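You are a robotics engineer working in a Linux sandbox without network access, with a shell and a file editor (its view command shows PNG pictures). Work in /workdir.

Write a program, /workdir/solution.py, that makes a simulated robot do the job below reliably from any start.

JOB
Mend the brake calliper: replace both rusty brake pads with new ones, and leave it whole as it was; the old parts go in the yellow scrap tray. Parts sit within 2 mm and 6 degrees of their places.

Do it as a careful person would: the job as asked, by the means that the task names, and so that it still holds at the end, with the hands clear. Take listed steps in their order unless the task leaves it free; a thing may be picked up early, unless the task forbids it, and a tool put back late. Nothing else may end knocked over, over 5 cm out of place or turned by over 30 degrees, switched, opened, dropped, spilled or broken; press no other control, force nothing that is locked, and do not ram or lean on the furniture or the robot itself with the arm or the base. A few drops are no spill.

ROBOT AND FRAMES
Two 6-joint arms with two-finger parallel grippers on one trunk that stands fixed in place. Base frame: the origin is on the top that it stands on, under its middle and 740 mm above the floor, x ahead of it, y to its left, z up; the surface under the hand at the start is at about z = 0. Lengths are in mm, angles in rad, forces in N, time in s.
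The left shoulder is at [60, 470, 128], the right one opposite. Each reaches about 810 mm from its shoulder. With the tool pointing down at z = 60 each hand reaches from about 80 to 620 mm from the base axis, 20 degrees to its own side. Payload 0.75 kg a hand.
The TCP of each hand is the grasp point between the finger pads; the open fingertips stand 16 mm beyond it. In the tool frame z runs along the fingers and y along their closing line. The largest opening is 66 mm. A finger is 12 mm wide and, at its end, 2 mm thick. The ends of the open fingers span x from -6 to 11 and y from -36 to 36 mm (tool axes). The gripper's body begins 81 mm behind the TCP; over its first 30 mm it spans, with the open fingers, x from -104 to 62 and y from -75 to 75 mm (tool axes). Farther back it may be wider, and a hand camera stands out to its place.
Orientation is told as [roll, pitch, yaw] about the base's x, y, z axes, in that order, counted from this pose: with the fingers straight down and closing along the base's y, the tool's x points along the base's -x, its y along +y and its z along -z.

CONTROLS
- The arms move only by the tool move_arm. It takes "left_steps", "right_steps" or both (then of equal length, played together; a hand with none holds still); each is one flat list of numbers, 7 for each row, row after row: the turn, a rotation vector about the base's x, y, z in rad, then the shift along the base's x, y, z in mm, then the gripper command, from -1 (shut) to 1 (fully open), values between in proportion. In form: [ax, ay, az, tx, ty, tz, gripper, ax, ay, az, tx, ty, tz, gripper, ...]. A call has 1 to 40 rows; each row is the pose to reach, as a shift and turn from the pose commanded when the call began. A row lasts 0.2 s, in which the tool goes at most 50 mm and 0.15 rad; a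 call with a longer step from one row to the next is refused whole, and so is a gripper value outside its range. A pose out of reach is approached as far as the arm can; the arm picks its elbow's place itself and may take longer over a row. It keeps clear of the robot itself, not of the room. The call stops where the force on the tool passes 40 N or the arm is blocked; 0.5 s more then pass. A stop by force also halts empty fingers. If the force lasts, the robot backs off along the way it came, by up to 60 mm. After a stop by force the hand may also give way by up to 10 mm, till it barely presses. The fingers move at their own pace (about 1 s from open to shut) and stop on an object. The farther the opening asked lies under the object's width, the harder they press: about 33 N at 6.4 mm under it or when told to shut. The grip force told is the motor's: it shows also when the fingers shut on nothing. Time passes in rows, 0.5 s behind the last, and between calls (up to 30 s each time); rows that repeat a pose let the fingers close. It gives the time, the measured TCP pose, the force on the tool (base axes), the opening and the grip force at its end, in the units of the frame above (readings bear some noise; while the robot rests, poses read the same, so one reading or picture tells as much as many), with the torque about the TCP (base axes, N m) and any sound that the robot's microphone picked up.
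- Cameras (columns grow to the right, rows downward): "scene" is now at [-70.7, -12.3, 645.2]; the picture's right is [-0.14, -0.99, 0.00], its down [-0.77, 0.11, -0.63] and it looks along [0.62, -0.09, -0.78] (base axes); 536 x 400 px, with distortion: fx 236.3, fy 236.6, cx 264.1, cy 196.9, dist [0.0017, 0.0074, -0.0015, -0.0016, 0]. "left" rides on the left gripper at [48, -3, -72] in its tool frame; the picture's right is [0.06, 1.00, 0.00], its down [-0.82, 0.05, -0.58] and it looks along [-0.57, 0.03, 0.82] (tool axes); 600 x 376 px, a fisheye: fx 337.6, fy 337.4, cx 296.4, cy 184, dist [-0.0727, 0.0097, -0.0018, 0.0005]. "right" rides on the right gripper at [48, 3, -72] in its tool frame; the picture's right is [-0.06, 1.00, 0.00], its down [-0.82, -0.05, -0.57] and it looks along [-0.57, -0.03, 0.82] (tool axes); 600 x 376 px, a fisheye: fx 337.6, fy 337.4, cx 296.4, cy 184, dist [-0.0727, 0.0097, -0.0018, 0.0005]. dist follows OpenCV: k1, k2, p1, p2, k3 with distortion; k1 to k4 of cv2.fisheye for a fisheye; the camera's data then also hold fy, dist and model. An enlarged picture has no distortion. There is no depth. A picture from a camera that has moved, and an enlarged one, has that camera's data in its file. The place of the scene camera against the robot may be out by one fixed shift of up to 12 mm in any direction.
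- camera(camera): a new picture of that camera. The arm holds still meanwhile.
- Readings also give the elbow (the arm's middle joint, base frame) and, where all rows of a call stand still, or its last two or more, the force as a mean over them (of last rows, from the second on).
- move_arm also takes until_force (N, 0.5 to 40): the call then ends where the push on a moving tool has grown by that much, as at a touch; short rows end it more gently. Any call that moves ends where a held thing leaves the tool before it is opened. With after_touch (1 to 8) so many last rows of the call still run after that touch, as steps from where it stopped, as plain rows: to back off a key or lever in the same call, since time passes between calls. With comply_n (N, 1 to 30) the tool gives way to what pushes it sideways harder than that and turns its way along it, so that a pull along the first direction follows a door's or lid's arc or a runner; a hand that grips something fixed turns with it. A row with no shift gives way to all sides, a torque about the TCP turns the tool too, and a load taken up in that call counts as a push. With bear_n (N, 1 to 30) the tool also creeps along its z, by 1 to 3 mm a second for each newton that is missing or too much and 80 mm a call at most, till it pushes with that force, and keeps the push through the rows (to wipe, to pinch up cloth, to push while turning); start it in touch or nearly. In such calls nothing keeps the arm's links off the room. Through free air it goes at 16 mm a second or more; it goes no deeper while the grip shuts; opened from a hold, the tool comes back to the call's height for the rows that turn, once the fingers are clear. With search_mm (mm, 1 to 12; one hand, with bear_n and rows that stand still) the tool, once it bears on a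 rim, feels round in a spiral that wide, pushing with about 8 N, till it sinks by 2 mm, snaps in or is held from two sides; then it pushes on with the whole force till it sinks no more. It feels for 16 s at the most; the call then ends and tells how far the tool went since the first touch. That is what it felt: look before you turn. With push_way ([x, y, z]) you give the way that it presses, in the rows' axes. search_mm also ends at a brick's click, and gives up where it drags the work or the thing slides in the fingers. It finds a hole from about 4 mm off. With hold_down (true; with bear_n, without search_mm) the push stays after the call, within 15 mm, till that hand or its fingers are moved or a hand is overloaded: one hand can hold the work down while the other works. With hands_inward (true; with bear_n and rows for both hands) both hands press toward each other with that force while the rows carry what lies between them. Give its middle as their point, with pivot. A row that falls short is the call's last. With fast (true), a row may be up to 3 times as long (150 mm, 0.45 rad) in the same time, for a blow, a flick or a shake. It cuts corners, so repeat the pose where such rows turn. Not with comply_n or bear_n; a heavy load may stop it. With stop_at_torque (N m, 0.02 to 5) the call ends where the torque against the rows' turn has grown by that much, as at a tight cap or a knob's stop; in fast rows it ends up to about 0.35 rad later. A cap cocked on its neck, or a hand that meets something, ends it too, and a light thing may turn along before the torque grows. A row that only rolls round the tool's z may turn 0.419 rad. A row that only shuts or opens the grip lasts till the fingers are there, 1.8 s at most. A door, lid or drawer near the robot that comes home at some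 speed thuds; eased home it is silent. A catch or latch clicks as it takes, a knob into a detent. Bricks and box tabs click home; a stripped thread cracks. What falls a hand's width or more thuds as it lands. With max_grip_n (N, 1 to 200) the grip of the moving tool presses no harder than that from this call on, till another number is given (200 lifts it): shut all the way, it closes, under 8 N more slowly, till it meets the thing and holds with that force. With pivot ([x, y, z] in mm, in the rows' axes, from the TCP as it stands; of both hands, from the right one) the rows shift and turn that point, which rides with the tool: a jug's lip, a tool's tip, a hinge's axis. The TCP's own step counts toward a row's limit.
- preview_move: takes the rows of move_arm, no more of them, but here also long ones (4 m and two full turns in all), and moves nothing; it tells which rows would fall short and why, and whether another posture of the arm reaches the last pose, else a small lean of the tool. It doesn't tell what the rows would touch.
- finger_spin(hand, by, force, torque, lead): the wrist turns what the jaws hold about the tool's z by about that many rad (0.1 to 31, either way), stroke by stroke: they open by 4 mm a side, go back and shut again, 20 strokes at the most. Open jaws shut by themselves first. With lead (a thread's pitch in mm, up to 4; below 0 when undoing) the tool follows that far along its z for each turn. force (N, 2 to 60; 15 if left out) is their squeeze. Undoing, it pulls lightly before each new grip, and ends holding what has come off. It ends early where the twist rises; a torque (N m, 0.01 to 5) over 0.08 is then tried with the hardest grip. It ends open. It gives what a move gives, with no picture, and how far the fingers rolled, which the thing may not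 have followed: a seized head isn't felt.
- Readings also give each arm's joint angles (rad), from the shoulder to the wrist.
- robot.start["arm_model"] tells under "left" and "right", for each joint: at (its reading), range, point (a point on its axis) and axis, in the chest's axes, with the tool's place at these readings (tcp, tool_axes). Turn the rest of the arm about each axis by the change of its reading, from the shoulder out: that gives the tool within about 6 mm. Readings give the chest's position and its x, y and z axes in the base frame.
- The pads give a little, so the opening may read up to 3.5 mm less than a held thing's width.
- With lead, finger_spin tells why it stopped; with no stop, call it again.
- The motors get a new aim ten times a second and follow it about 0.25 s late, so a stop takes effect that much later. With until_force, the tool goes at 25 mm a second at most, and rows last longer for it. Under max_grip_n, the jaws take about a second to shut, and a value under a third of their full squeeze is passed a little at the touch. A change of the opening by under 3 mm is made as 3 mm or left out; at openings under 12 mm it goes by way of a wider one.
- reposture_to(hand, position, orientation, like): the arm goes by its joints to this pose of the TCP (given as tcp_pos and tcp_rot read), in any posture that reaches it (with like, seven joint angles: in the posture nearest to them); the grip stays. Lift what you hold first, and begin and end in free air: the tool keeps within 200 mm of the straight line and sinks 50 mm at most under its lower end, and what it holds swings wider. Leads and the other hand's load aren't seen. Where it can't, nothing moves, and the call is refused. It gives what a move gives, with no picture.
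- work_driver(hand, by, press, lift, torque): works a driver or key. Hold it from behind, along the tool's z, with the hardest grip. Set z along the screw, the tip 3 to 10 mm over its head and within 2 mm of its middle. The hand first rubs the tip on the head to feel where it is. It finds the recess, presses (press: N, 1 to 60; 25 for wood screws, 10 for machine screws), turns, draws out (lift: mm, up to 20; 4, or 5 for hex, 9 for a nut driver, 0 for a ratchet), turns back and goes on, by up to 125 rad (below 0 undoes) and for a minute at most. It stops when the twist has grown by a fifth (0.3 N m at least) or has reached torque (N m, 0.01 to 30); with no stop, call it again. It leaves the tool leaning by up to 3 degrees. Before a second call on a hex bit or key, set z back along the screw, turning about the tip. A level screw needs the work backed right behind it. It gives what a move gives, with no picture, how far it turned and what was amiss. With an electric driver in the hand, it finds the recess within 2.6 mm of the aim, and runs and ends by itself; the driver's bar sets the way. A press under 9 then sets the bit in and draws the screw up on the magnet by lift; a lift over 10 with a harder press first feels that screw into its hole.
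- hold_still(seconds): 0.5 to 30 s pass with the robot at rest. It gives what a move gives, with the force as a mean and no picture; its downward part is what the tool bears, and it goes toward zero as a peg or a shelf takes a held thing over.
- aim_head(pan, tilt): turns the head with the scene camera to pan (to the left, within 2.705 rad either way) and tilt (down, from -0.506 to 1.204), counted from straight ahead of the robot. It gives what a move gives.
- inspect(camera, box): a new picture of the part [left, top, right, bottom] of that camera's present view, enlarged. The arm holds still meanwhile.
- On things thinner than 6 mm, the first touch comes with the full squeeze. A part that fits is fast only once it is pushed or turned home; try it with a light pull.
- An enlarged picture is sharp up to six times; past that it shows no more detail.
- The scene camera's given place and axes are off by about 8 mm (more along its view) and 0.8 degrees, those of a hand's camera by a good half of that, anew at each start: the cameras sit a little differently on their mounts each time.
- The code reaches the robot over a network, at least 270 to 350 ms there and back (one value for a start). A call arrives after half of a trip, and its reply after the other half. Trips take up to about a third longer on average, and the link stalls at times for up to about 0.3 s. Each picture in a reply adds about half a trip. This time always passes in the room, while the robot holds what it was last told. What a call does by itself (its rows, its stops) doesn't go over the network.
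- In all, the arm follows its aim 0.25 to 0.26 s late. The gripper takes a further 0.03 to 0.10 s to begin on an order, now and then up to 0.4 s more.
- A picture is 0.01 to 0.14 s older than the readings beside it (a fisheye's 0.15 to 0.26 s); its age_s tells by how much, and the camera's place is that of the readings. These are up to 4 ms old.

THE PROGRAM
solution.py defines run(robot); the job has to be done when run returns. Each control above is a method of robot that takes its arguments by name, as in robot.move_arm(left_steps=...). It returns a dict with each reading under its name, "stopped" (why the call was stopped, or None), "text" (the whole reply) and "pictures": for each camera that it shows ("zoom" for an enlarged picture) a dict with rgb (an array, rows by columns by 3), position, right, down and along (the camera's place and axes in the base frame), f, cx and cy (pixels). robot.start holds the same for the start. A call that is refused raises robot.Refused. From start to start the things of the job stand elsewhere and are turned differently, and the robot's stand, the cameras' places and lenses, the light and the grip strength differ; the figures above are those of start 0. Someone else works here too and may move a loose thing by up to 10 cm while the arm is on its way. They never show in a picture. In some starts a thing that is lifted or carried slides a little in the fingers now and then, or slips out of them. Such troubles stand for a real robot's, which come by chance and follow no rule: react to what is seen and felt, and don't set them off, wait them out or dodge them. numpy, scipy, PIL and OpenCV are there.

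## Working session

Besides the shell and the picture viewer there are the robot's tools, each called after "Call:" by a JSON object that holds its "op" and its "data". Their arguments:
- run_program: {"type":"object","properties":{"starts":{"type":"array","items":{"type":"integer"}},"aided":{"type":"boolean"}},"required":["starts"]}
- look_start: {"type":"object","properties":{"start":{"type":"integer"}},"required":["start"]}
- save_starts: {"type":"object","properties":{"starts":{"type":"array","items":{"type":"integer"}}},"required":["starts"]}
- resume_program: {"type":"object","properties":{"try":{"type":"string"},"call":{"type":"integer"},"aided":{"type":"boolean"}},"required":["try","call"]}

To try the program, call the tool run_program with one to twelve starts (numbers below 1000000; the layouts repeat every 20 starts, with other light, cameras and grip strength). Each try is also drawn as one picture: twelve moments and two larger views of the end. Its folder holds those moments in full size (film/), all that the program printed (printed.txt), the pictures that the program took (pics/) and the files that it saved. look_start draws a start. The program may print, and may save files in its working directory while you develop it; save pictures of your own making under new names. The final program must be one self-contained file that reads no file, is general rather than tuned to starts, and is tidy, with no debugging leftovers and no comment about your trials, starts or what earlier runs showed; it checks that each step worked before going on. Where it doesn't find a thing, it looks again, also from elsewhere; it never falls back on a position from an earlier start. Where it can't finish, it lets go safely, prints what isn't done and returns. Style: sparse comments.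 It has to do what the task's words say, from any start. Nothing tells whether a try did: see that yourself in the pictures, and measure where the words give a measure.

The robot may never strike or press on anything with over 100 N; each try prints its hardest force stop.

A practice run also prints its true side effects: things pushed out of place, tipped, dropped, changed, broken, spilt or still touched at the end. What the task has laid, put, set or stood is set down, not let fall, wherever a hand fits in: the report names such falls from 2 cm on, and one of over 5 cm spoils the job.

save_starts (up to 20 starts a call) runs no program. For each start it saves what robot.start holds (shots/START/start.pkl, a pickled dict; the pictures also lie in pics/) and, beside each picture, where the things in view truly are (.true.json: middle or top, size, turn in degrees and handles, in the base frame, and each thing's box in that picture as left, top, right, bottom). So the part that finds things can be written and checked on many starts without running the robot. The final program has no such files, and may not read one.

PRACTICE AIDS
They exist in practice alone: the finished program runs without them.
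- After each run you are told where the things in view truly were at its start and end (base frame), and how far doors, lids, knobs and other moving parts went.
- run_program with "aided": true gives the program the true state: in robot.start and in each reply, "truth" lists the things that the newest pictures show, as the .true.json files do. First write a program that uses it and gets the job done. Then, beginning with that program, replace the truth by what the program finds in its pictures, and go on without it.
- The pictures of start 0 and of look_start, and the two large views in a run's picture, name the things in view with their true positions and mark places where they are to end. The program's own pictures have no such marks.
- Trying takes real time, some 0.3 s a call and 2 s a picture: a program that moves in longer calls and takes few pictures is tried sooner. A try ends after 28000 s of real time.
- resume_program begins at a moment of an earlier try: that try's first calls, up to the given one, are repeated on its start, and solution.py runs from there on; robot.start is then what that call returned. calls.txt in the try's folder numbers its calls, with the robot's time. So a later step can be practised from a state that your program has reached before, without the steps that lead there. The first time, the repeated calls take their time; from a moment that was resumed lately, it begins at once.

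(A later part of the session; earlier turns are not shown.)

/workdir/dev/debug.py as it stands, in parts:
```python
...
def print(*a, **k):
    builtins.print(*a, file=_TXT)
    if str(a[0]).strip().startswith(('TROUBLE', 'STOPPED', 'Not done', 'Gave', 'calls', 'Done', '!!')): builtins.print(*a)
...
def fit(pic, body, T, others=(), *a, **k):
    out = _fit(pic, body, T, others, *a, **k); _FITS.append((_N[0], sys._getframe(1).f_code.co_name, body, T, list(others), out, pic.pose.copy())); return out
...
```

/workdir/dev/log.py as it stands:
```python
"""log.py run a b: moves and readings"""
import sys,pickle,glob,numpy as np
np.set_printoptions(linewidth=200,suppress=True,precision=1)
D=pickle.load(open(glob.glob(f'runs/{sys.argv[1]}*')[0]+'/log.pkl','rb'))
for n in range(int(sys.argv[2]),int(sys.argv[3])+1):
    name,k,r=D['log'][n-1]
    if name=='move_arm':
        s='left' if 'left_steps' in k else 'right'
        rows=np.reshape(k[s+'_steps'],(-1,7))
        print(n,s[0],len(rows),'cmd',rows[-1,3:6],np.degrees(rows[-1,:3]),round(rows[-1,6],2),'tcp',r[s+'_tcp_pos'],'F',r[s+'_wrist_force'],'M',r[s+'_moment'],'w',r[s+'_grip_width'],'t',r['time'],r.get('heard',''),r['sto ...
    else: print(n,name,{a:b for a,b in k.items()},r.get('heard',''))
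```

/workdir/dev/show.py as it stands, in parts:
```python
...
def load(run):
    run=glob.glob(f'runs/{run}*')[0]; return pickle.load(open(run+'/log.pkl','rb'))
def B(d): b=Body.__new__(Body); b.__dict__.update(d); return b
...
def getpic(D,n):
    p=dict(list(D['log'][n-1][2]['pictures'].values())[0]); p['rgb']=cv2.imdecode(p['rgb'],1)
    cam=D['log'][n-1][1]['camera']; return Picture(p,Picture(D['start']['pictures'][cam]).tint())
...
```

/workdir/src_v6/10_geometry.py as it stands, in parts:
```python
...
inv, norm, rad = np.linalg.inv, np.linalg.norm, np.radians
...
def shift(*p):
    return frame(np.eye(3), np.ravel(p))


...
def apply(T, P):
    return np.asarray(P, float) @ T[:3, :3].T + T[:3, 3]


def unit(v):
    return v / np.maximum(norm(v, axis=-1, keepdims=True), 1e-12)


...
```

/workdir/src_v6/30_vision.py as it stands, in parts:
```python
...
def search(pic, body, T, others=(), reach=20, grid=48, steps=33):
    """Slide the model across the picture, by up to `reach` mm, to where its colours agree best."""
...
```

Call:
{"op": "run_program", "data": {"starts": [162,166,170,173,174,178]}}

```text
start 162: the program ran to its end; ended at 926 s after 570 calls; force stops 0; side effects: none; picture: runs/037_start162/film.png
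truly, at the start (base frame, mm): new brake pad middle [316.0, -162.0, 31.0], turned 108.0 degrees; new brake pad middle [331.0, -207.0, 31.0], turned -72.0 degrees; pad pin middle [295.0, 23.0, 81.0], turned -90.0 degrees; rusty brake pad middle [295.0, 36.0, 66.0], turned 90.0 degrees; rusty brake pad middle [295.0, 24.0, 66.0], turned -90.0 degrees; yellow scrap tray top [275.0, 250.0, 4.0], turned -90.0 degrees; pad stand middle [324.0, -185.0, 10.0], turned -72.0 degrees; scrap tray middle [275.0, 250.0, 14.0], turned -90.0 degrees; pin rest middle [225.0, -156.0, 7.0], turned -90.0 degrees; leaflet middle [555.0, -116.0, 133.0], turned -85.0 degrees; slide guide middle [374.0, -500.0, 9.0], turned 0.0 degrees; roller weight middle [304.0, -516.0, 16.0], turned -180.0 degrees
truly, at the end (base frame, mm): new brake pad middle [295.0, 36.0, 65.0], turned 90.0 degrees; new brake pad middle [295.0, 24.0, 66.0], turned -90.0 degrees; pad pin middle [295.0, 23.0, 81.0], turned -25.0 degrees; rusty brake pad middle [274.0, 283.0, 8.0], turned 63.0 degrees; rusty brake pad middle [273.0, 214.0, 8.0], turned -34.0 degrees; yellow scrap tray top [275.0, 250.0, 4.0], turned -90.0 degrees; roller weight middle [247.0, -516.0, 16.0], turned 0.0 degrees; roller weight middle [304.0, -516.0, 16.0], turned -180.0 degrees; roller weight middle [247.0, -560.0, 16.0], turned 0.0 degrees; roller weight middle [304.0, -560.0, 16.0], turned -180.0 degrees; roller board middle [275.0, -560.0, 4.0], turned -90.0 degrees; slide guide middle [374.0, -500.0, 9.0], turned 0.0 degrees; scrap tray middle [275.0, 250.0, 14.0], turned -90.0 degrees; roller weight middle [247.0, -604.0, 16.0], turned 0.0 degrees; slide guide middle [374.0, -550.0, 9.0], turned 0.0 degrees; roller weight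 middle [304.0, -604.0, 16.0], turned -180.0 degrees
!! forced drop rusty pad 101 51
   TROUBLE 101 the held thing left the tool 
   TROUBLE 110 the rusty pad is not where it was 0.03 0.02 0.15
!! forced drop rusty pad 189 53
   TROUBLE 189 the held thing left the tool 
   TROUBLE 207 the rusty pad is not where it was 0.10 0.32 0.11 0.18 0.07 0.20 0.05 0.25 0.05 0.10 0.06 0.15
   STOPPED 209 move_arm stopped in row 6 (left hand): the held thing left the tool; the commanded pose is now the measured one
   TROUBLE 209 stopped in row 6 (left hand): the held thing left the tool; the commanded pose is now the measured one 
!! forced drop new pad 287 26
   TROUBLE 287 the held thing left the tool 
!! forced drop new pad 365 52
   TROUBLE 365 the held thing left the tool 
Done.
calls 570 pictures 151

start 166: the program ran to its end; ended at 650 s after 397 calls; force stops 0; side effects: none; picture: runs/037_start166/film.png
truly, at the start (base frame, mm): new brake pad middle [338.0, -129.0, 31.0], turned 69.0 degrees; new brake pad middle [321.0, -174.0, 31.0], turned -111.0 degrees; pad pin middle [295.0, 23.0, 81.0], turned -90.0 degrees; rusty brake pad middle [295.0, 36.0, 66.0], turned 90.0 degrees; rusty brake pad middle [295.0, 24.0, 66.0], turned -90.0 degrees; yellow scrap tray top [275.0, 250.0, 4.0], turned -90.0 degrees; pad stand middle [330.0, -151.0, 10.0], turned -111.0 degrees; leaflet middle [525.0, -85.0, 133.0], turned -91.0 degrees; scrap tray middle [275.0, 250.0, 14.0], turned -90.0 degrees; pin rest middle [225.0, -156.0, 7.0], turned -90.0 degrees
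truly, at the end (base frame, mm): new brake pad middle [295.0, 36.0, 65.0], turned 90.0 degrees; new brake pad middle [295.0, 24.0, 65.0], turned -90.0 degrees; pad pin middle [295.0, 23.0, 81.0], turned -41.0 degrees; rusty brake pad middle [274.0, 283.0, 8.0], turned 90.0 degrees; rusty brake pad middle [276.0, 213.0, 8.0], turned -127.0 degrees; yellow scrap tray top [275.0, 250.0, 4.0], turned -90.0 degrees; roller weight middle [247.0, -516.0, 16.0], turned 0.0 degrees; roller weight middle [304.0, -516.0, 16.0], turned -180.0 degrees; roller weight middle [247.0, -560.0, 16.0], turned 0.0 degrees; roller weight middle [304.0, -560.0, 16.0], turned -180.0 degrees; roller board middle [275.0, -560.0, 4.0], turned -90.0 degrees; slide guide middle [374.0, -500.0, 9.0], turned 0.0 degrees; scrap tray middle [275.0, 250.0, 14.0], turned -90.0 degrees; roller weight middle [247.0, -604.0, 16.0], turned 0.0 degrees; roller weight middle [304.0, -604.0, 16.0], turned -180.0 degrees; slide guide middle [374.0, -550.0, 9.0], turned 0.0 degrees
!! forced drop rusty pad 91 18
   TROUBLE 91 the held thing left the tool 
!! forced drop rusty pad 163 16
   TROUBLE 163 the held thing left the tool 
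!! forced drop new pad 253 36
   TROUBLE 253 the held thing left the tool 
Done.
calls 397 pictures 113

start 170: the program ran to its end; ended at 712 s after 444 calls; force stops 0; side effects: none; picture: runs/037_start170/film.png
truly, at the start (base frame, mm): new brake pad middle [200.0, -274.0, 31.0], turned 83.0 degrees; new brake pad middle [194.0, -321.0, 31.0], turned -97.0 degrees; pad pin middle [195.0, -77.0, 81.0], turned -90.0 degrees; rusty brake pad middle [195.0, -64.0, 66.0], turned 90.0 degrees; rusty brake pad middle [195.0, -76.0, 66.0], turned -90.0 degrees; yellow scrap tray top [175.0, 150.0, 4.0], turned -90.0 degrees; spring bolt middle [225.0, 635.0, 15.0], turned -90.0 degrees; leaflet middle [428.0, -147.0, 133.0], turned -87.0 degrees; spring bolt middle [185.0, 635.0, 15.0], turned -90.0 degrees; pad stand middle [197.0, -298.0, 10.0], turned -97.0 degrees; spring bolt middle [145.0, 635.0, 15.0], turned -90.0 degrees; bolt block middle [165.0, 635.0, 8.0], turned -90.0 degrees; spring bolt middle [105.0, 635.0, 15.0], turned -90.0 degrees; pin rest middle [125.0, -256.0, 7.0], turned -90.0 degrees; steel plate middle [260.0, 745.0, 13.0], turned -90.0 degrees; plate rest middle [260.0, 745.0, 6.0], turned -90.0 degrees
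truly, at the end (base frame, mm): new brake pad middle [196.0, -63.0, 66.0], turned 90.0 degrees; new brake pad middle [192.0, -348.0, 32.0], turned -94.0 degrees; pad pin middle [122.0, -252.0, 16.0], turned -1.0 degrees; rusty brake pad middle [175.0, 177.0, 8.0], turned -90.0 degrees; rusty brake pad middle [174.0, 113.0, 8.0], turned -86.0 degrees; yellow scrap tray top [175.0, 150.0, 4.0], turned -90.0 degrees; pad stand middle [194.0, -322.0, 10.0], turned -94.0 degrees; slide guide middle [274.0, -600.0, 9.0], turned 0.0 degrees; roller weight middle [204.0, -616.0, 16.0], turned -180.0 degrees; roller weight middle [147.0, -616.0, 16.0], turned 0.0 degrees; pin rest middle [125.0, -255.0, 7.0], turned -90.0 degrees; spring bolt middle [225.0, 635.0, 15.0], turned -90.0 degrees; spring bolt middle [185.0, 635.0, 15.0], turned -90.0 degrees; spring bolt middle [145.0, 635.0, 15.0], turned -90.0 degrees; bolt block middle [165.0, 635.0, 8.0], turned -90.0 degrees; roller weight middle [204.0, -660.0, 16.0], turned -180.0 degrees
!! forced drop rusty pad 103 51
   TROUBLE 103 the held thing left the tool 
!! forced drop rusty pad 170 24
   TROUBLE 170 the held thing left the tool 
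!! forced drop new pad 243 56
   TROUBLE 243 the held thing left the tool 
   TROUBLE 309 the pad stand is not where it was 0.12 0.12 0.18
   TROUBLE 328 the pad stand is not where it was 0.17 0.35 0.35
   TROUBLE 347 the pad stand is not where it was 0.16 0.36 0.36
   TROUBLE 366 the pad stand is not where it was 0.19 0.39 0.38
   TROUBLE 385 the pad stand is not where it was 0.19 0.33 0.33
   TROUBLE 404 the pad stand is not where it was 0.21 0.39 0.39
   TROUBLE 423 the pad stand is not where it was 0.19 0.36 0.37
   TROUBLE 442 the pad stand is not where it was 0.22 0.40 0.41
   TROUBLE 442 the pad stand is not where it was 0.22 0.40 0.41
Gave up: the pad stand is not where it was
Not done: new pads into the calliper, pin back home
calls 444 pictures 161

start 173: the program ran to its end; ended at 769 s after 498 calls; force stops 0; side effects: none; picture: runs/037_start173/film.png
truly, at the start (base frame, mm): new brake pad middle [287.0, -156.0, 31.0], turned 113.0 degrees; new brake pad middle [305.0, -200.0, 31.0], turned -67.0 degrees; pad pin middle [245.0, -27.0, 81.0], turned -90.0 degrees; rusty brake pad middle [245.0, -14.0, 66.0], turned 90.0 degrees; rusty brake pad middle [245.0, -26.0, 66.0], turned -90.0 degrees; yellow scrap tray top [225.0, 200.0, 4.0], turned -90.0 degrees; leaflet middle [501.0, -195.0, 133.0], turned -84.0 degrees; pad stand middle [296.0, -178.0, 10.0], turned -67.0 degrees; pin rest middle [175.0, -206.0, 7.0], turned -90.0 degrees; scrap tray middle [225.0, 200.0, 14.0], turned -90.0 degrees; slide guide middle [323.0, -550.0, 9.0], turned 0.0 degrees; roller weight middle [254.0, -566.0, 16.0], turned -180.0 degrees; roller weight middle [196.0, -566.0, 16.0], turned 0.0 degrees; slide guide middle [323.0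, -600.0, 9.0], turned 0.0 degrees
truly, at the end (base frame, mm): new brake pad middle [245.0, -14.0, 65.0], turned 90.0 degrees; new brake pad middle [245.0, -26.0, 66.0], turned -90.0 degrees; pad pin middle [245.0, -28.0, 81.0], turned -59.0 degrees; rusty brake pad middle [228.0, 235.0, 8.0], turned 117.0 degrees; rusty brake pad middle [224.0, 164.0, 8.0], turned -127.0 degrees; yellow scrap tray top [225.0, 200.0, 4.0], turned -90.0 degrees; roller weight middle [254.0, -566.0, 16.0], turned -180.0 degrees; roller weight middle [196.0, -566.0, 16.0], turned 0.0 degrees; slide guide middle [323.0, -550.0, 9.0], turned 0.0 degrees; roller weight middle [254.0, -610.0, 16.0], turned -180.0 degrees; roller weight middle [196.0, -610.0, 16.0], turned 0.0 degrees; roller board middle [225.0, -610.0, 4.0], turned -90.0 degrees; slide guide middle [323.0, -600.0, 9.0], turned 0.0 degrees; scrap tray middle [225.0, 200.0, 14.0], turned -90.0 degrees; pin rest middle [175.0, -205.0, 7.0], turned -90.0 degrees; slide guide middle [323.0, -650.0, 9.0], turned 0.0 degrees
!! forced drop rusty pad 106 57
   TROUBLE 106 the held thing left the tool 
!! forced drop rusty pad 174 24
   TROUBLE 174 the held thing left the tool 
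!! forced drop new pad 243 17
   TROUBLE 243 the held thing left the tool 
   STOPPED 320 move_arm stopped in row 7 (right hand): the held thing left the tool; the commanded pose is now the measured one
   TROUBLE 320 stopped in row 7 (right hand): the held thing left the tool; the commanded pose is now the measured one 
Done.
calls 498 pictures 141

start 174: the program ran to its end; ended at 734 s after 477 calls; force stops 0; side effects: none; picture: runs/037_start174/film.png
truly, at the start (base frame, mm): new brake pad middle [286.0, -48.0, 31.0], turned 102.0 degrees; new brake pad middle [296.0, -95.0, 31.0], turned -78.0 degrees; pad pin middle [245.0, 73.0, 81.0], turned -90.0 degrees; rusty brake pad middle [245.0, 86.0, 66.0], turned 90.0 degrees; rusty brake pad middle [245.0, 74.0, 66.0], turned -90.0 degrees; yellow scrap tray top [225.0, 300.0, 4.0], turned -90.0 degrees; leaflet middle [464.0, -39.0, 133.0], turned -95.0 degrees; pad stand middle [291.0, -71.0, 10.0], turned -78.0 degrees; pin rest middle [175.0, -106.0, 7.0], turned -90.0 degrees; scrap tray middle [225.0, 300.0, 14.0], turned -90.0 degrees; slide guide middle [324.0, -450.0, 9.0], turned 0.0 degrees
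truly, at the end (base frame, mm): new brake pad middle [245.0, 86.0, 65.0], turned 90.0 degrees; new brake pad middle [245.0, 74.0, 66.0], turned -90.0 degrees; pad pin middle [245.0, 73.0, 81.0], turned -1.0 degrees; rusty brake pad middle [227.0, 334.0, 8.0], turned 104.0 degrees; rusty brake pad middle [224.0, 264.0, 8.0], turned -126.0 degrees; yellow scrap tray top [225.0, 300.0, 4.0], turned -90.0 degrees; roller weight middle [254.0, -466.0, 16.0], turned -180.0 degrees; roller weight middle [197.0, -466.0, 16.0], turned 0.0 degrees; roller weight middle [254.0, -510.0, 16.0], turned -180.0 degrees; roller weight middle [197.0, -510.0, 16.0], turned 0.0 degrees; slide guide middle [324.0, -450.0, 9.0], turned 0.0 degrees; roller board middle [225.0, -510.0, 4.0], turned -90.0 degrees; scrap tray middle [225.0, 300.0, 14.0], turned -90.0 degrees; slide guide middle [324.0, -500.0, 9.0], turned 0.0 degrees; roller weight middle [254.0, -554.0, 16.0], turned -180.0 degrees; roller weight middle [197.0, -554.0, 16.0], turned 0.0 degrees
!! forced drop rusty pad 95 45
   TROUBLE 95 the held thing left the tool 
!! forced drop rusty pad 165 57
   TROUBLE 165 the held thing left the tool 
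!! forced drop new pad 234 49
   TROUBLE 234 the held thing left the tool 
!! forced drop new pad 350 59
   TROUBLE 350 the held thing left the tool 
Done.
calls 477 pictures 128

start 178: the program ran to its end; ended at 726 s after 455 calls; force stops 0; side effects: none; picture: runs/037_start178/film.png
truly, at the start (base frame, mm): new brake pad middle [258.0, -184.0, 31.0], turned 90.0 degrees; new brake pad middle [258.0, -231.0, 31.0], turned -90.0 degrees; pad pin middle [195.0, -77.0, 81.0], turned -90.0 degrees; rusty brake pad middle [195.0, -64.0, 66.0], turned 90.0 degrees; rusty brake pad middle [195.0, -76.0, 66.0], turned -90.0 degrees; yellow scrap tray top [175.0, 150.0, 4.0], turned -90.0 degrees; leaflet middle [466.0, -258.0, 133.0], turned -90.0 degrees; pad stand middle [258.0, -207.0, 10.0], turned -90.0 degrees; spring bolt middle [225.0, 635.0, 15.0], turned -90.0 degrees; spring bolt middle [185.0, 635.0, 15.0], turned -90.0 degrees; slide guide middle [273.0, -600.0, 9.0], turned 0.0 degrees; bolt block middle [165.0, 635.0, 8.0], turned -90.0 degrees; spring bolt middle [145.0, 635.0, 15.0], turned -90.0 degrees; pin rest middle [125.0, -256.0, 7.0], turned -90.0 degrees; steel plate middle [260.0, 745.0, 13.0], turned -90.0 degrees; plate rest middle [260.0, 745.0, 6.0], turned -90.0 degrees
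truly, at the end (base frame, mm): new brake pad middle [194.0, -64.0, 66.0], turned 90.0 degrees; new brake pad middle [194.0, -76.0, 65.0], turned -90.0 degrees; pad pin middle [195.0, -77.0, 81.0], turned -23.0 degrees; rusty brake pad middle [178.0, 181.0, 8.0], turned -50.0 degrees; rusty brake pad middle [174.0, 119.0, 8.0], turned 41.0 degrees; yellow scrap tray top [175.0, 150.0, 4.0], turned -90.0 degrees; slide guide middle [273.0, -600.0, 9.0], turned 0.0 degrees; roller weight middle [204.0, -616.0, 16.0], turned -180.0 degrees; roller weight middle [146.0, -616.0, 16.0], turned 0.0 degrees; pin rest middle [126.0, -255.0, 7.0], turned -90.0 degrees; pad stand middle [255.0, -211.0, 10.0], turned -90.0 degrees; bolt block middle [165.0, 635.0, 8.0], turned -90.0 degrees; slide guide middle [273.0, -650.0, 9.0], turned 0.0 degrees; roller weight middle [204.0, -660.0, 16.0], turned -180.0 degrees; leaflet middle [466.0, -258.0, 133.0], turned -90.0 degrees; roller weight middle [146.0, -660.0, 16.0], turned 0.0 degrees
!! forced drop rusty pad 97 58
   TROUBLE 97 the held thing left the tool 
!! forced drop rusty pad 172 54
   TROUBLE 172 the held thing left the tool 
!! forced drop new pad 249 53
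   TROUBLE 249 the held thing left the tool 
!! forced drop new pad 340 51
   TROUBLE 340 the held thing left the tool 
Done.
calls 455 pictures 133
```

```bash
cd /workdir && awk '/forced drop new/{f=1} f' runs/037_start170/log.txt | grep -v " push " | cut -c1-170 | head -75
```

```text
!! forced drop new pad 243 56
   TROUBLE 243 the held thing left the tool 
== recover 243
== fit_pad 247
 249 r pad stand True 0.34 0.50 tip [  7.2 -15.8 149.8] F [-1.   2.1 -3.9] w 65.6
 249 r pin rest True 0.34 0.50 0.63 tip [ 77.7 -59.7 151.6] F [-1.   2.1 -3.9] w 65.6
 249 make_out right new pad [ 207.1 -270.8    0. ] True [ 207.4 -266.6   28.1] [  -3.2 -115.1  133.9] None [0.94, 0.94]
== pick_up 249
   stray grasp 20 [ 204.6 -307.3   28.4] [12.   0.2 -4. ] room 2.4
 251 r pad stand True 0.80 tip [  1.8 -14.7  77.7] F [1.9 3.3 1.4] w 29.6
 251 r pin rest True 0.80 0.70 tip [ 73.1 -58.   79.5] F [1.9 3.3 1.4] w 29.6
   252 new pad 0.78 at [ 207.9 -266.4   27.8] [  -3.6 -115.1  134.2]
 254 r pad stand True 0.79 tip [  0.5 -11.7  50.2] F [ 1.6 -0.7  4.1] w 29.6
 254 r pin rest True 0.79 0.65 tip [ 72.5 -54.9  52. ] F [ 1.6 -0.7  4.1] w 29.6
   255 new pad 0.60 0.59 0.29 at [ 208.2 -265.7   27.3] [  -2.7 -115.2  134.1]
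 258 r pad stand True 0.70 tip [  1.2 -10.2  35.3] F [0.2 0.4 2.7] w 29.6
 258 r pin rest True 0.70 0.82 tip [ 71.6 -52.7  35.5] F [0.2 0.4 2.7] w 29.6
   259 new pad 0.80 at [ 207.9 -265.8   26.9] [  -2.4 -115.2  134.2]
   265 new pad 0.87 at [ 74.5 -12.4  26.8] [  -3.1 -114.9  134. ] in hand [ 0.6 41.5 -8.2] [  -0.3  102.2 -147.9]
   274 new pad 0.88 at [ 73.4 -41.3  94.6] [  -5.2 -116.   133.1] in hand [ 1.  41.7 -8.1] [  -1.2 -102.3  147.9]
== straighten 274
 278 r calliper True 0.64 tip [ -3.1 -84.6  76.3] F [-1.   0.4 -4.6] w 19.6
   278 new pad 0.91 at [ -2.3 -42.6  75.6] [  -0.1 -113.4  139.2] in hand [ 0.8 41.3 -7.6] [  -0.6 -101.7  148.1]
 280 r calliper True 0.58 0.58 tip [ -0.2 -75.1  28. ] F [0.6 0.4 2.3] w 19.6
   280 new pad 0.17 0.55 0.24 0.00 0.32 0.01 0.25 0.01 0.27 0.01 0.01 0.00 at [  0.8 -33.5  27.5] [  -0.6 -113.8  138.4] in hand [ 0.8 40.9 -7.5] [  -0.8 -101.9  147.9]
 283 r calliper True 0.69 tip [ -0.8 -39.1 128.5] F [ 0.4  0.6 -4.8] w 19.6
   283 new pad 0.88 at [ -0.7 -35.7  91.6] [  -0.3    4.4 -179.7] in hand [  0.2  -2.7 -36.9] [ -0.1  10.6 179.7]
 289 r calliper True 0.61 tip [ -1.1   8.6 138. ] F [ 2.2 10.1  0. ] w 19.6
   289 new pad 0.90 at [ -0.5  10.5 101.1] [   0.2    0.3 -179.7] in hand [  0.6  -2.4 -36.9] [ -0.1  10.4 179.7]
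 293 r calliper True 0.72 tip [ -0.7   8.6 107.4] F [-1.5 -4.7 -0.5] w 19.6
   293 new pad 0.91 at [-0.1 10.3 70.5] [   0.     0.2 -179.8] in hand [  0.6  -2.7 -36.8] [  -0.1  -10.5 -179.7]
 303 r calliper True 0.62 tip [ 0.3  9.4 77. ] F [3.  4.7 6.7] w 19.6
   303 new pad 0.85 at [ 0.6 11.3 40.2] [  0.1  -0.1 180. ] in hand [ -0.1  -2.7 -36.8] [  -0.9  -11.3 -179.6]
 306 r calliper True 0.62 tip [ -0.    9.  104.1] F [ 0.4 -0.4 -4.1] w 31.6
   306 new pad 0.88 at [ 0.5 11.5 40. ] [  -0.3    0.4 -179.9]
== fit_pad 306
 309 r pad stand False 0.12 0.12 0.18 tip [ -0.2 -25.6  92.6] F [-0.3  2.4  3.5] w 31.6
   TROUBLE 309 the pad stand is not where it was 0.12 0.12 0.18
== recover 309
== fit_pad 312
 316 spot pad stand False  [0.07, 0.1, 0.09, 0.08]
 322 spot pad stand False  [0.08, 0.09, 0.05, 0.09]
 325 spot pad stand True [ 200.6 -331.2    0. ] [ 0.   0.  -3.4] [0.86, 0.14, 0.29, 0.13]
 328 r pad stand False 0.17 0.35 0.35 tip [  1.4 -29.2  96. ] F [ 1.7 -0.7  3. ] w 31.6
   TROUBLE 328 the pad stand is not where it was 0.17 0.35 0.35
== recover 328
== fit_pad 331
 335 spot pad stand False  [0.07, 0.09, 0.08, 0.09]
 341 spot pad stand False  [0.07, 0.1, 0.05, 0.09]
 344 spot pad stand True [ 200.3 -331.5    0. ] [ 0.   0.  -3.5] [0.87, 0.1, 0.33, 0.1]
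 347 r pad stand False 0.16 0.36 0.36 tip [  1.7 -27.6  93.9] F [1.1 0.3 3.2] w 31.6
   TROUBLE 347 the pad stand is not where it was 0.16 0.36 0.36
== recover 347
== fit_pad 350
 354 spot pad stand False  [0.07, 0.09, 0.08, 0.09]
 360 spot pad stand False  [0.07, 0.09, 0.08, 0.09]
 363 spot pad stand True [ 200.5 -332.     0. ] [ 0.   0.  -3.4] [0.81, 0.14, 0.27, 0.12]
 366 r pad stand False 0.19 0.39 0.38 tip [  0.7 -28.9  93.5] F [0.8 0.1 2.8] w 31.6
   TROUBLE 366 the pad stand is not where it was 0.19 0.39 0.38
== recover 366
== fit_pad 369
 373 spot pad stand False  [0.07, 0.11, 0.09, 0.09]
 379 spot pad stand False  [0.07, 0.09, 0.08, 0.09]
 382 spot pad stand True [ 200.6 -332.8    0. ] [ 0.   0.  -3.5] [0.82, 0.13, 0.28, 0.12]
 385 r pad stand False 0.19 0.33 0.33 tip [  0.1 -25.7  94.8] F [1.3 0.6 2.5] w 31.6
   TROUBLE 385 the pad stand is not where it was 0.19 0.33 0.33
== recover 385
== fit_pad 388
 392 spot pad stand False  [0.07, 0.12, 0.08, 0.09]
 398 spot pad stand False  [0.08, 0.09, 0.08, 0.1]
 401 spot pad stand True [ 200.3 -332.2    0. ] [ 0.   0.  -3.4] [0.82, 0.15, 0.32, 0.12]
 404 r pad stand False 0.21 0.39 0.39 tip [ -0.1 -26.6  92.2] F [ 0.4 -1.   3.2] w 31.6
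   TROUBLE 404 the pad stand is not where it was 0.21 0.39 0.39
== recover 404
== fit_pad 407
```

```bash
cd /workdir && python3 dev/show.py 037_start170 3 0.7 259,265,274,309,316r,322r,325,328,328r 2>&1 | tail -2; python3 dev/log.py 037_start170 259 275 | cut -c1-190; python3 dev/log.py 037_start170 312 328 | cut -c1-150
```

```text
259 inspect {'camera': 'right', 'box': [153, 3, 428, 278]} 
260 r 2 cmd [-0.1 -0.2 -3. ] [-0.1  0.   0.1] -0.09 tcp [199.8, -314.0, 46.0] F [3.2, -0.3, 3.3] M [0.02, 0.08, 0.07] w 29.6 t 423.3  
261 r 3 cmd [ 1.3  2.1 -2.4] [ 0.3 -0.3  0.4] -0.09 tcp [200.7, -312.1, 44.1] F [1.2, -0.7, 3.6] M [-0.07, 0.04, 0.03] w 29.6 t 424.8  
262 r 3 cmd [-2.6 -2.1 -3.7] [-0.3  0.3 -0. ] -0.09 tcp [198.4, -314.1, 40.9] F [2.6, 0.5, 1.5] M [0.03, 0.02, -0.02] w 29.6 t 426.3  
263 r 1 cmd [1.5 0.2 1.5] [ 0.3 -0.4 -0.2] -0.09 tcp [198.2, -314.2, 40.7] F [0.3, -0.7, 1.1] M [-0.06, 0.06, 0.05] w 29.6 t 427.4  
264 r 2 cmd [0. 0. 0.] [0. 0. 0.] -1.0 tcp [198.4, -314.1, 40.7] F [2.4, 0.7, 0.4] M [-0.09, 0.12, 0.04] w 19.6 t 428.9  
265 inspect {'camera': 'right', 'box': [145, 16, 436, 307]} 
266 r 10 cmd [ -2.  -31.4   9.4] [ 0.5 -0.1 -0.5] -1.0 tcp [195.4, -344.3, 49.4] F [3.1, 4.7, -1.4] M [-0.04, -0.07, -0.06] w 19.6 t 432.5  
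267 r 6 cmd [ 3.2  2.1 14.2] [ 0.7 -1.   0. ] -1.0 tcp [194.2, -345.8, 59.1] F [1.1, -1.8, -6.2] M [0.06, -0.05, 0.05] w 19.6 t 434.6  
268 r 7 cmd [0.6 0.4 9.9] [-0.1 -0.1 -0. ] -1.0 tcp [194.8, -345.5, 69.0] F [-0.6, 0.1, -5.2] M [0.01, -0.04, -0.05] w 19.6 t 436.9  
269 r 7 cmd [ 0.2  0.3 10. ] [-0.1 -0.   0. ] -1.0 tcp [195.8, -344.9, 78.5] F [-1.0, 0.2, -4.5] M [0.01, -0.03, -0.01] w 19.6 t 439.3  
270 r 6 cmd [ 0.2 -0.1  9.7] [-0.  -0.1 -0.1] -1.0 tcp [196.8, -344.1, 87.6] F [0.4, -1.1, -5.6] M [0.07, -0.07, 0.07] w 19.6 t 441.4  
271 r 6 cmd [ 0.1 -0.6  9.5] [ 0.  -0.1 -0.1] -1.0 tcp [196.2, -345.5, 97.1] F [1.3, -1.4, -5.1] M [0.07, -0.03, 0.08] w 19.6 t 443.6  
272 r 6 cmd [ 0.5 -0.4  9.7] [-0.  -0.1 -0.2] -1.0 tcp [197.3, -344.5, 106.9] F [-1.2, -0.1, -5.7] M [0.03, -0.04, 0.04] w 19.6 t 445.6  
273 r 1 cmd [-0.6 -0.2 -1.8] [-0.   0.1  0.1] -1.0 tcp [197.8, -344.3, 106.9] F [0.0, -0.1, -2.8] M [0.0, 0.03, 0.04] w 19.6 t 446.7  
274 inspect {'camera': 'right', 'box': [144, 17, 436, 308]} 
275 r 11 cmd [ -3.4 185.2 -19. ] [-3.7 -0.5  4.3] -1.0 tcp [196.9, -160.5, 92.5] F [0.9, 0.9, 3.2] M [-0.09, -0.03, -0.06] w 19.6 t 450.5  
312 r 6 cmd [ 2.9  1.8 53.4] [ 1.  -1.3 -0.9] 0.0 tcp [202.0, -328.3, 152.3] F [-0.7, 1.1, -3.7] M [0.1, -0.04, 0.06] w 31.6 t 512.6  
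313 camera {'camera': 'scene'} 
314 inspect {'camera': 'scene', 'box': [320, 164, 397, 241]} 
315 inspect {'camera': 'scene', 'box': [218, 112, 294, 188]} 
316 inspect {'camera': 'scene', 'box': [285, 106, 362, 183]} 
317 l 1 cmd [-0.3 -0.7 -6.1] [1.4 0.8 0.1] 1.0 tcp [229.5, 418.5, 216.1] F [0.0, 1.5, 2.3] M [-0.04, 0.04, -0.1] w 66.0 t 518.6  
318 r 6 cmd [  25.1 -106.7   59.8] [-10.3   2.6   6.6] 0.0 tcp [228.6, -431.2, 215.3] F [-3.4, 0.4, -4.2] M [0.06, 0.01, -0.05] w 31.6 t 520.7  
319 camera {'camera': 'scene'} 
320 inspect {'camera': 'scene', 'box': [320, 164, 396, 241]} 
321 inspect {'camera': 'scene', 'box': [218, 112, 294, 188]} 
322 inspect {'camera': 'scene', 'box': [285, 106, 362, 183]} 
323 l 6 cmd [  -3.5 -152.4   62.3] [ 0.4  0.9 -0.1] 1.0 tcp [225.7, 267.3, 271.1] F [-2.3, 3.8, -4.5] M [-0.09, -0.01, -0.1] w 66.0 t 527.8  
324 camera {'camera': 'left'} 
325 inspect {'camera': 'left', 'box': [203, 261, 318, 376]} 
326 l 6 cmd [  2.  153.4 -58.3] [-0.7 -1.4  0.7] 1.0 tcp [225.2, 417.5, 218.9] F [2.8, -2.3, 2.5] M [0.05, 0.06, 0.1] w 66.0 t 532.4  
327 r 6 cmd [ -34.5   67.5 -111.9] [ 8.9 -0.4 -2.1] 0.0 tcp [196.0, -367.3, 109.7] F [1.7, -0.7, 3.0] M [0.0, 0.02, -0.03] w 31.6 t 534.5  
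328 inspect {'camera': 'right', 'box': [199, 0, 396, 196]} 
```

View /tmp/m.png

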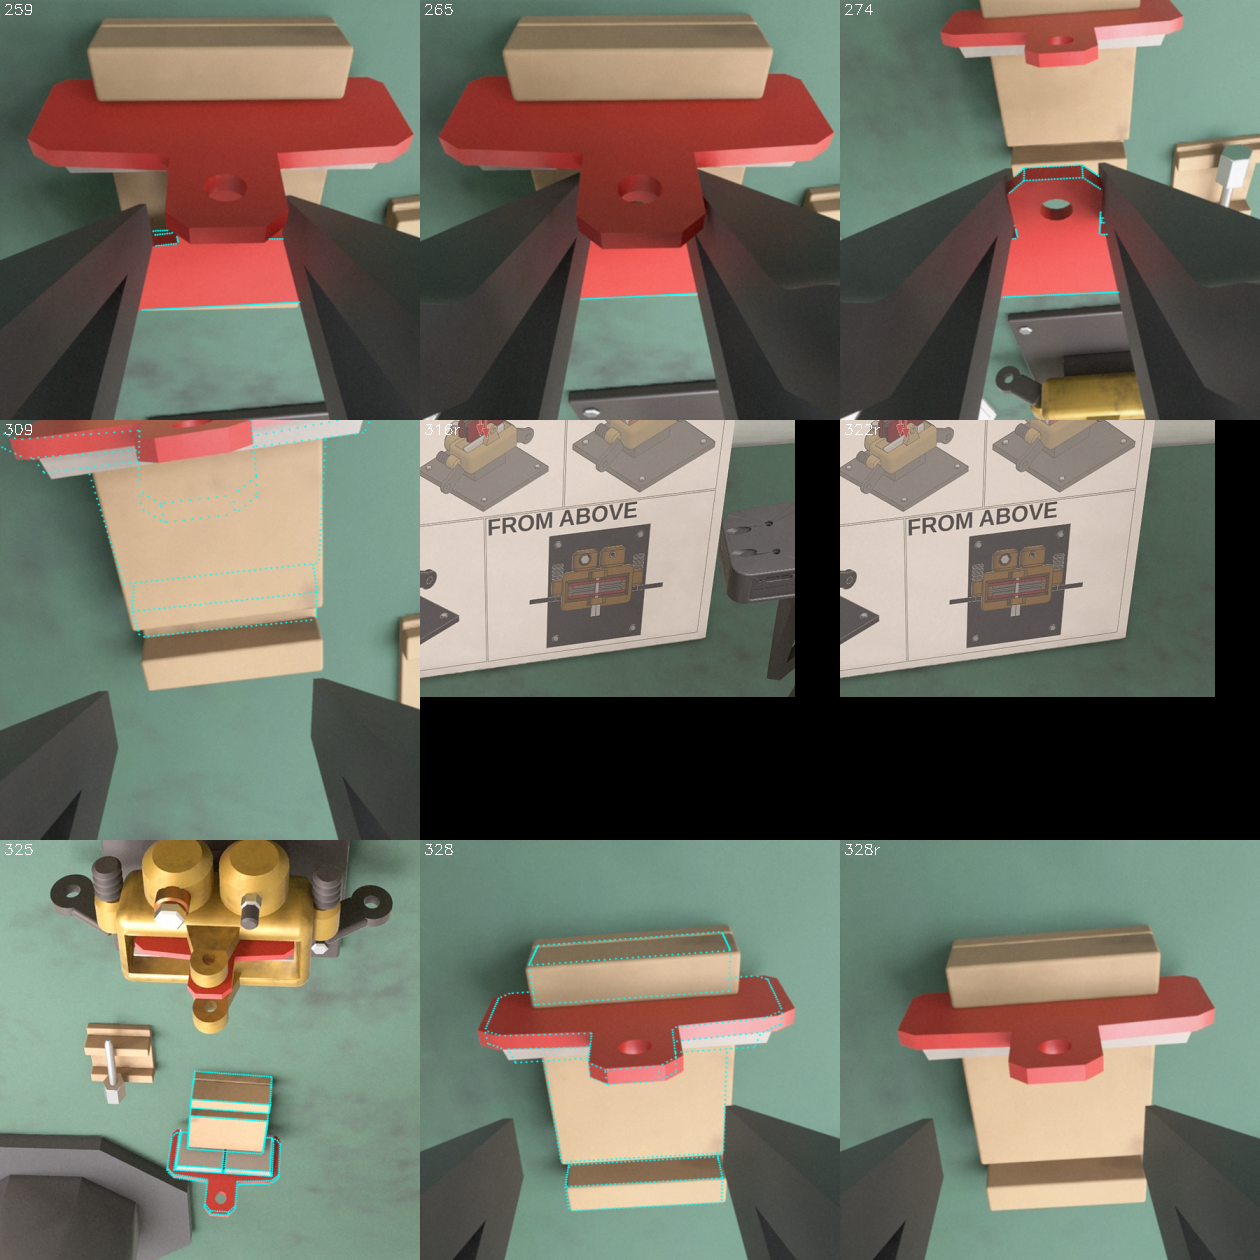

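```bash
cd /workdir && cat > /tmp/t.py <<'E'
import sys; sys.path.insert(0,'dev')
from show import *
D=load('037_start170')
for n in (314,320): print(n,[round(f[5][1],2) for f in D['fits'] if f[0]==n])
for n in (309,328,347,366,385,404):
    pic=getpic(D,n); f=[f for f in D['fits'] if f[0]==n][0]; body,expected,others=B(f[2]),f[3],[(B(o),U) for o,U in f[4]]
    sight=unit(apply(expected,body.middle)); out=[]
    for depth in (-24,-16,-8,0,8,16):
        T=search(pic,body,shift(sight*depth)@expected,others,25)[0]
        T,share,_=fit(pic,body,T,others,(10,7,5,3,2,1.2,0.7,0.5),(15,0.08))
        out.append(f'{share:.2f}{(inv(expected)@T)[:3,3].round()}')
    print(n,*out)
E
python3 /tmp/t.py; python3 dev/show.py 037_start170 3 0.9 313r,314,320 2>&1 | tail -2
```

```text
314 [0.53, 0.15, 0.37, 0.12]
320 [0.52, 0.17, 0.36, 0.13]
309 0.27[ -0. -33.   1.] 0.27[ -0. -33.   1.] 0.27[ -0. -33.   0.] 0.12[-3.  2. -0.] 0.12[-3.  2. -0.] 0.12[-3.  2. -0.]
328 0.31[-0. 14.  8.] 0.35[ 0. 17. -6.] 0.35[ 0. 17. -6.] 0.35[ 0. 17. -6.] 0.35[ 0. 17. -6.] 0.35[ 0. 17. -6.]
347 0.29[ 0. 14.  8.] 0.36[ 1. 18. -6.] 0.36[ 1. 18. -6.] 0.36[ 1. 18. -6.] 0.36[ 1. 18. -6.] 0.36[ 1. 18. -6.]
366 0.38[ 0. 19. -6.] 0.38[ 0. 19. -6.] 0.39[ 0. 19. -6.] 0.38[ 0. 19. -6.] 0.39[ 1. 19. -6.] 0.38[ 0. 19. -6.]
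385 0.30[-1. 16.  8.] 0.33[ 0. 19. -6.] 0.33[ 0. 19. -6.] 0.33[ 0. 19. -6.] 0.33[ 0. 19. -6.] 0.33[ 0. 19. -6.]
404 0.30[-0. 15.  8.] 0.39[ 1. 18. -6.] 0.38[ 1. 18. -6.] 0.39[ 1. 18. -6.] 0.39[ 1. 18. -6.] 0.38[ 1. 18. -6.]
```

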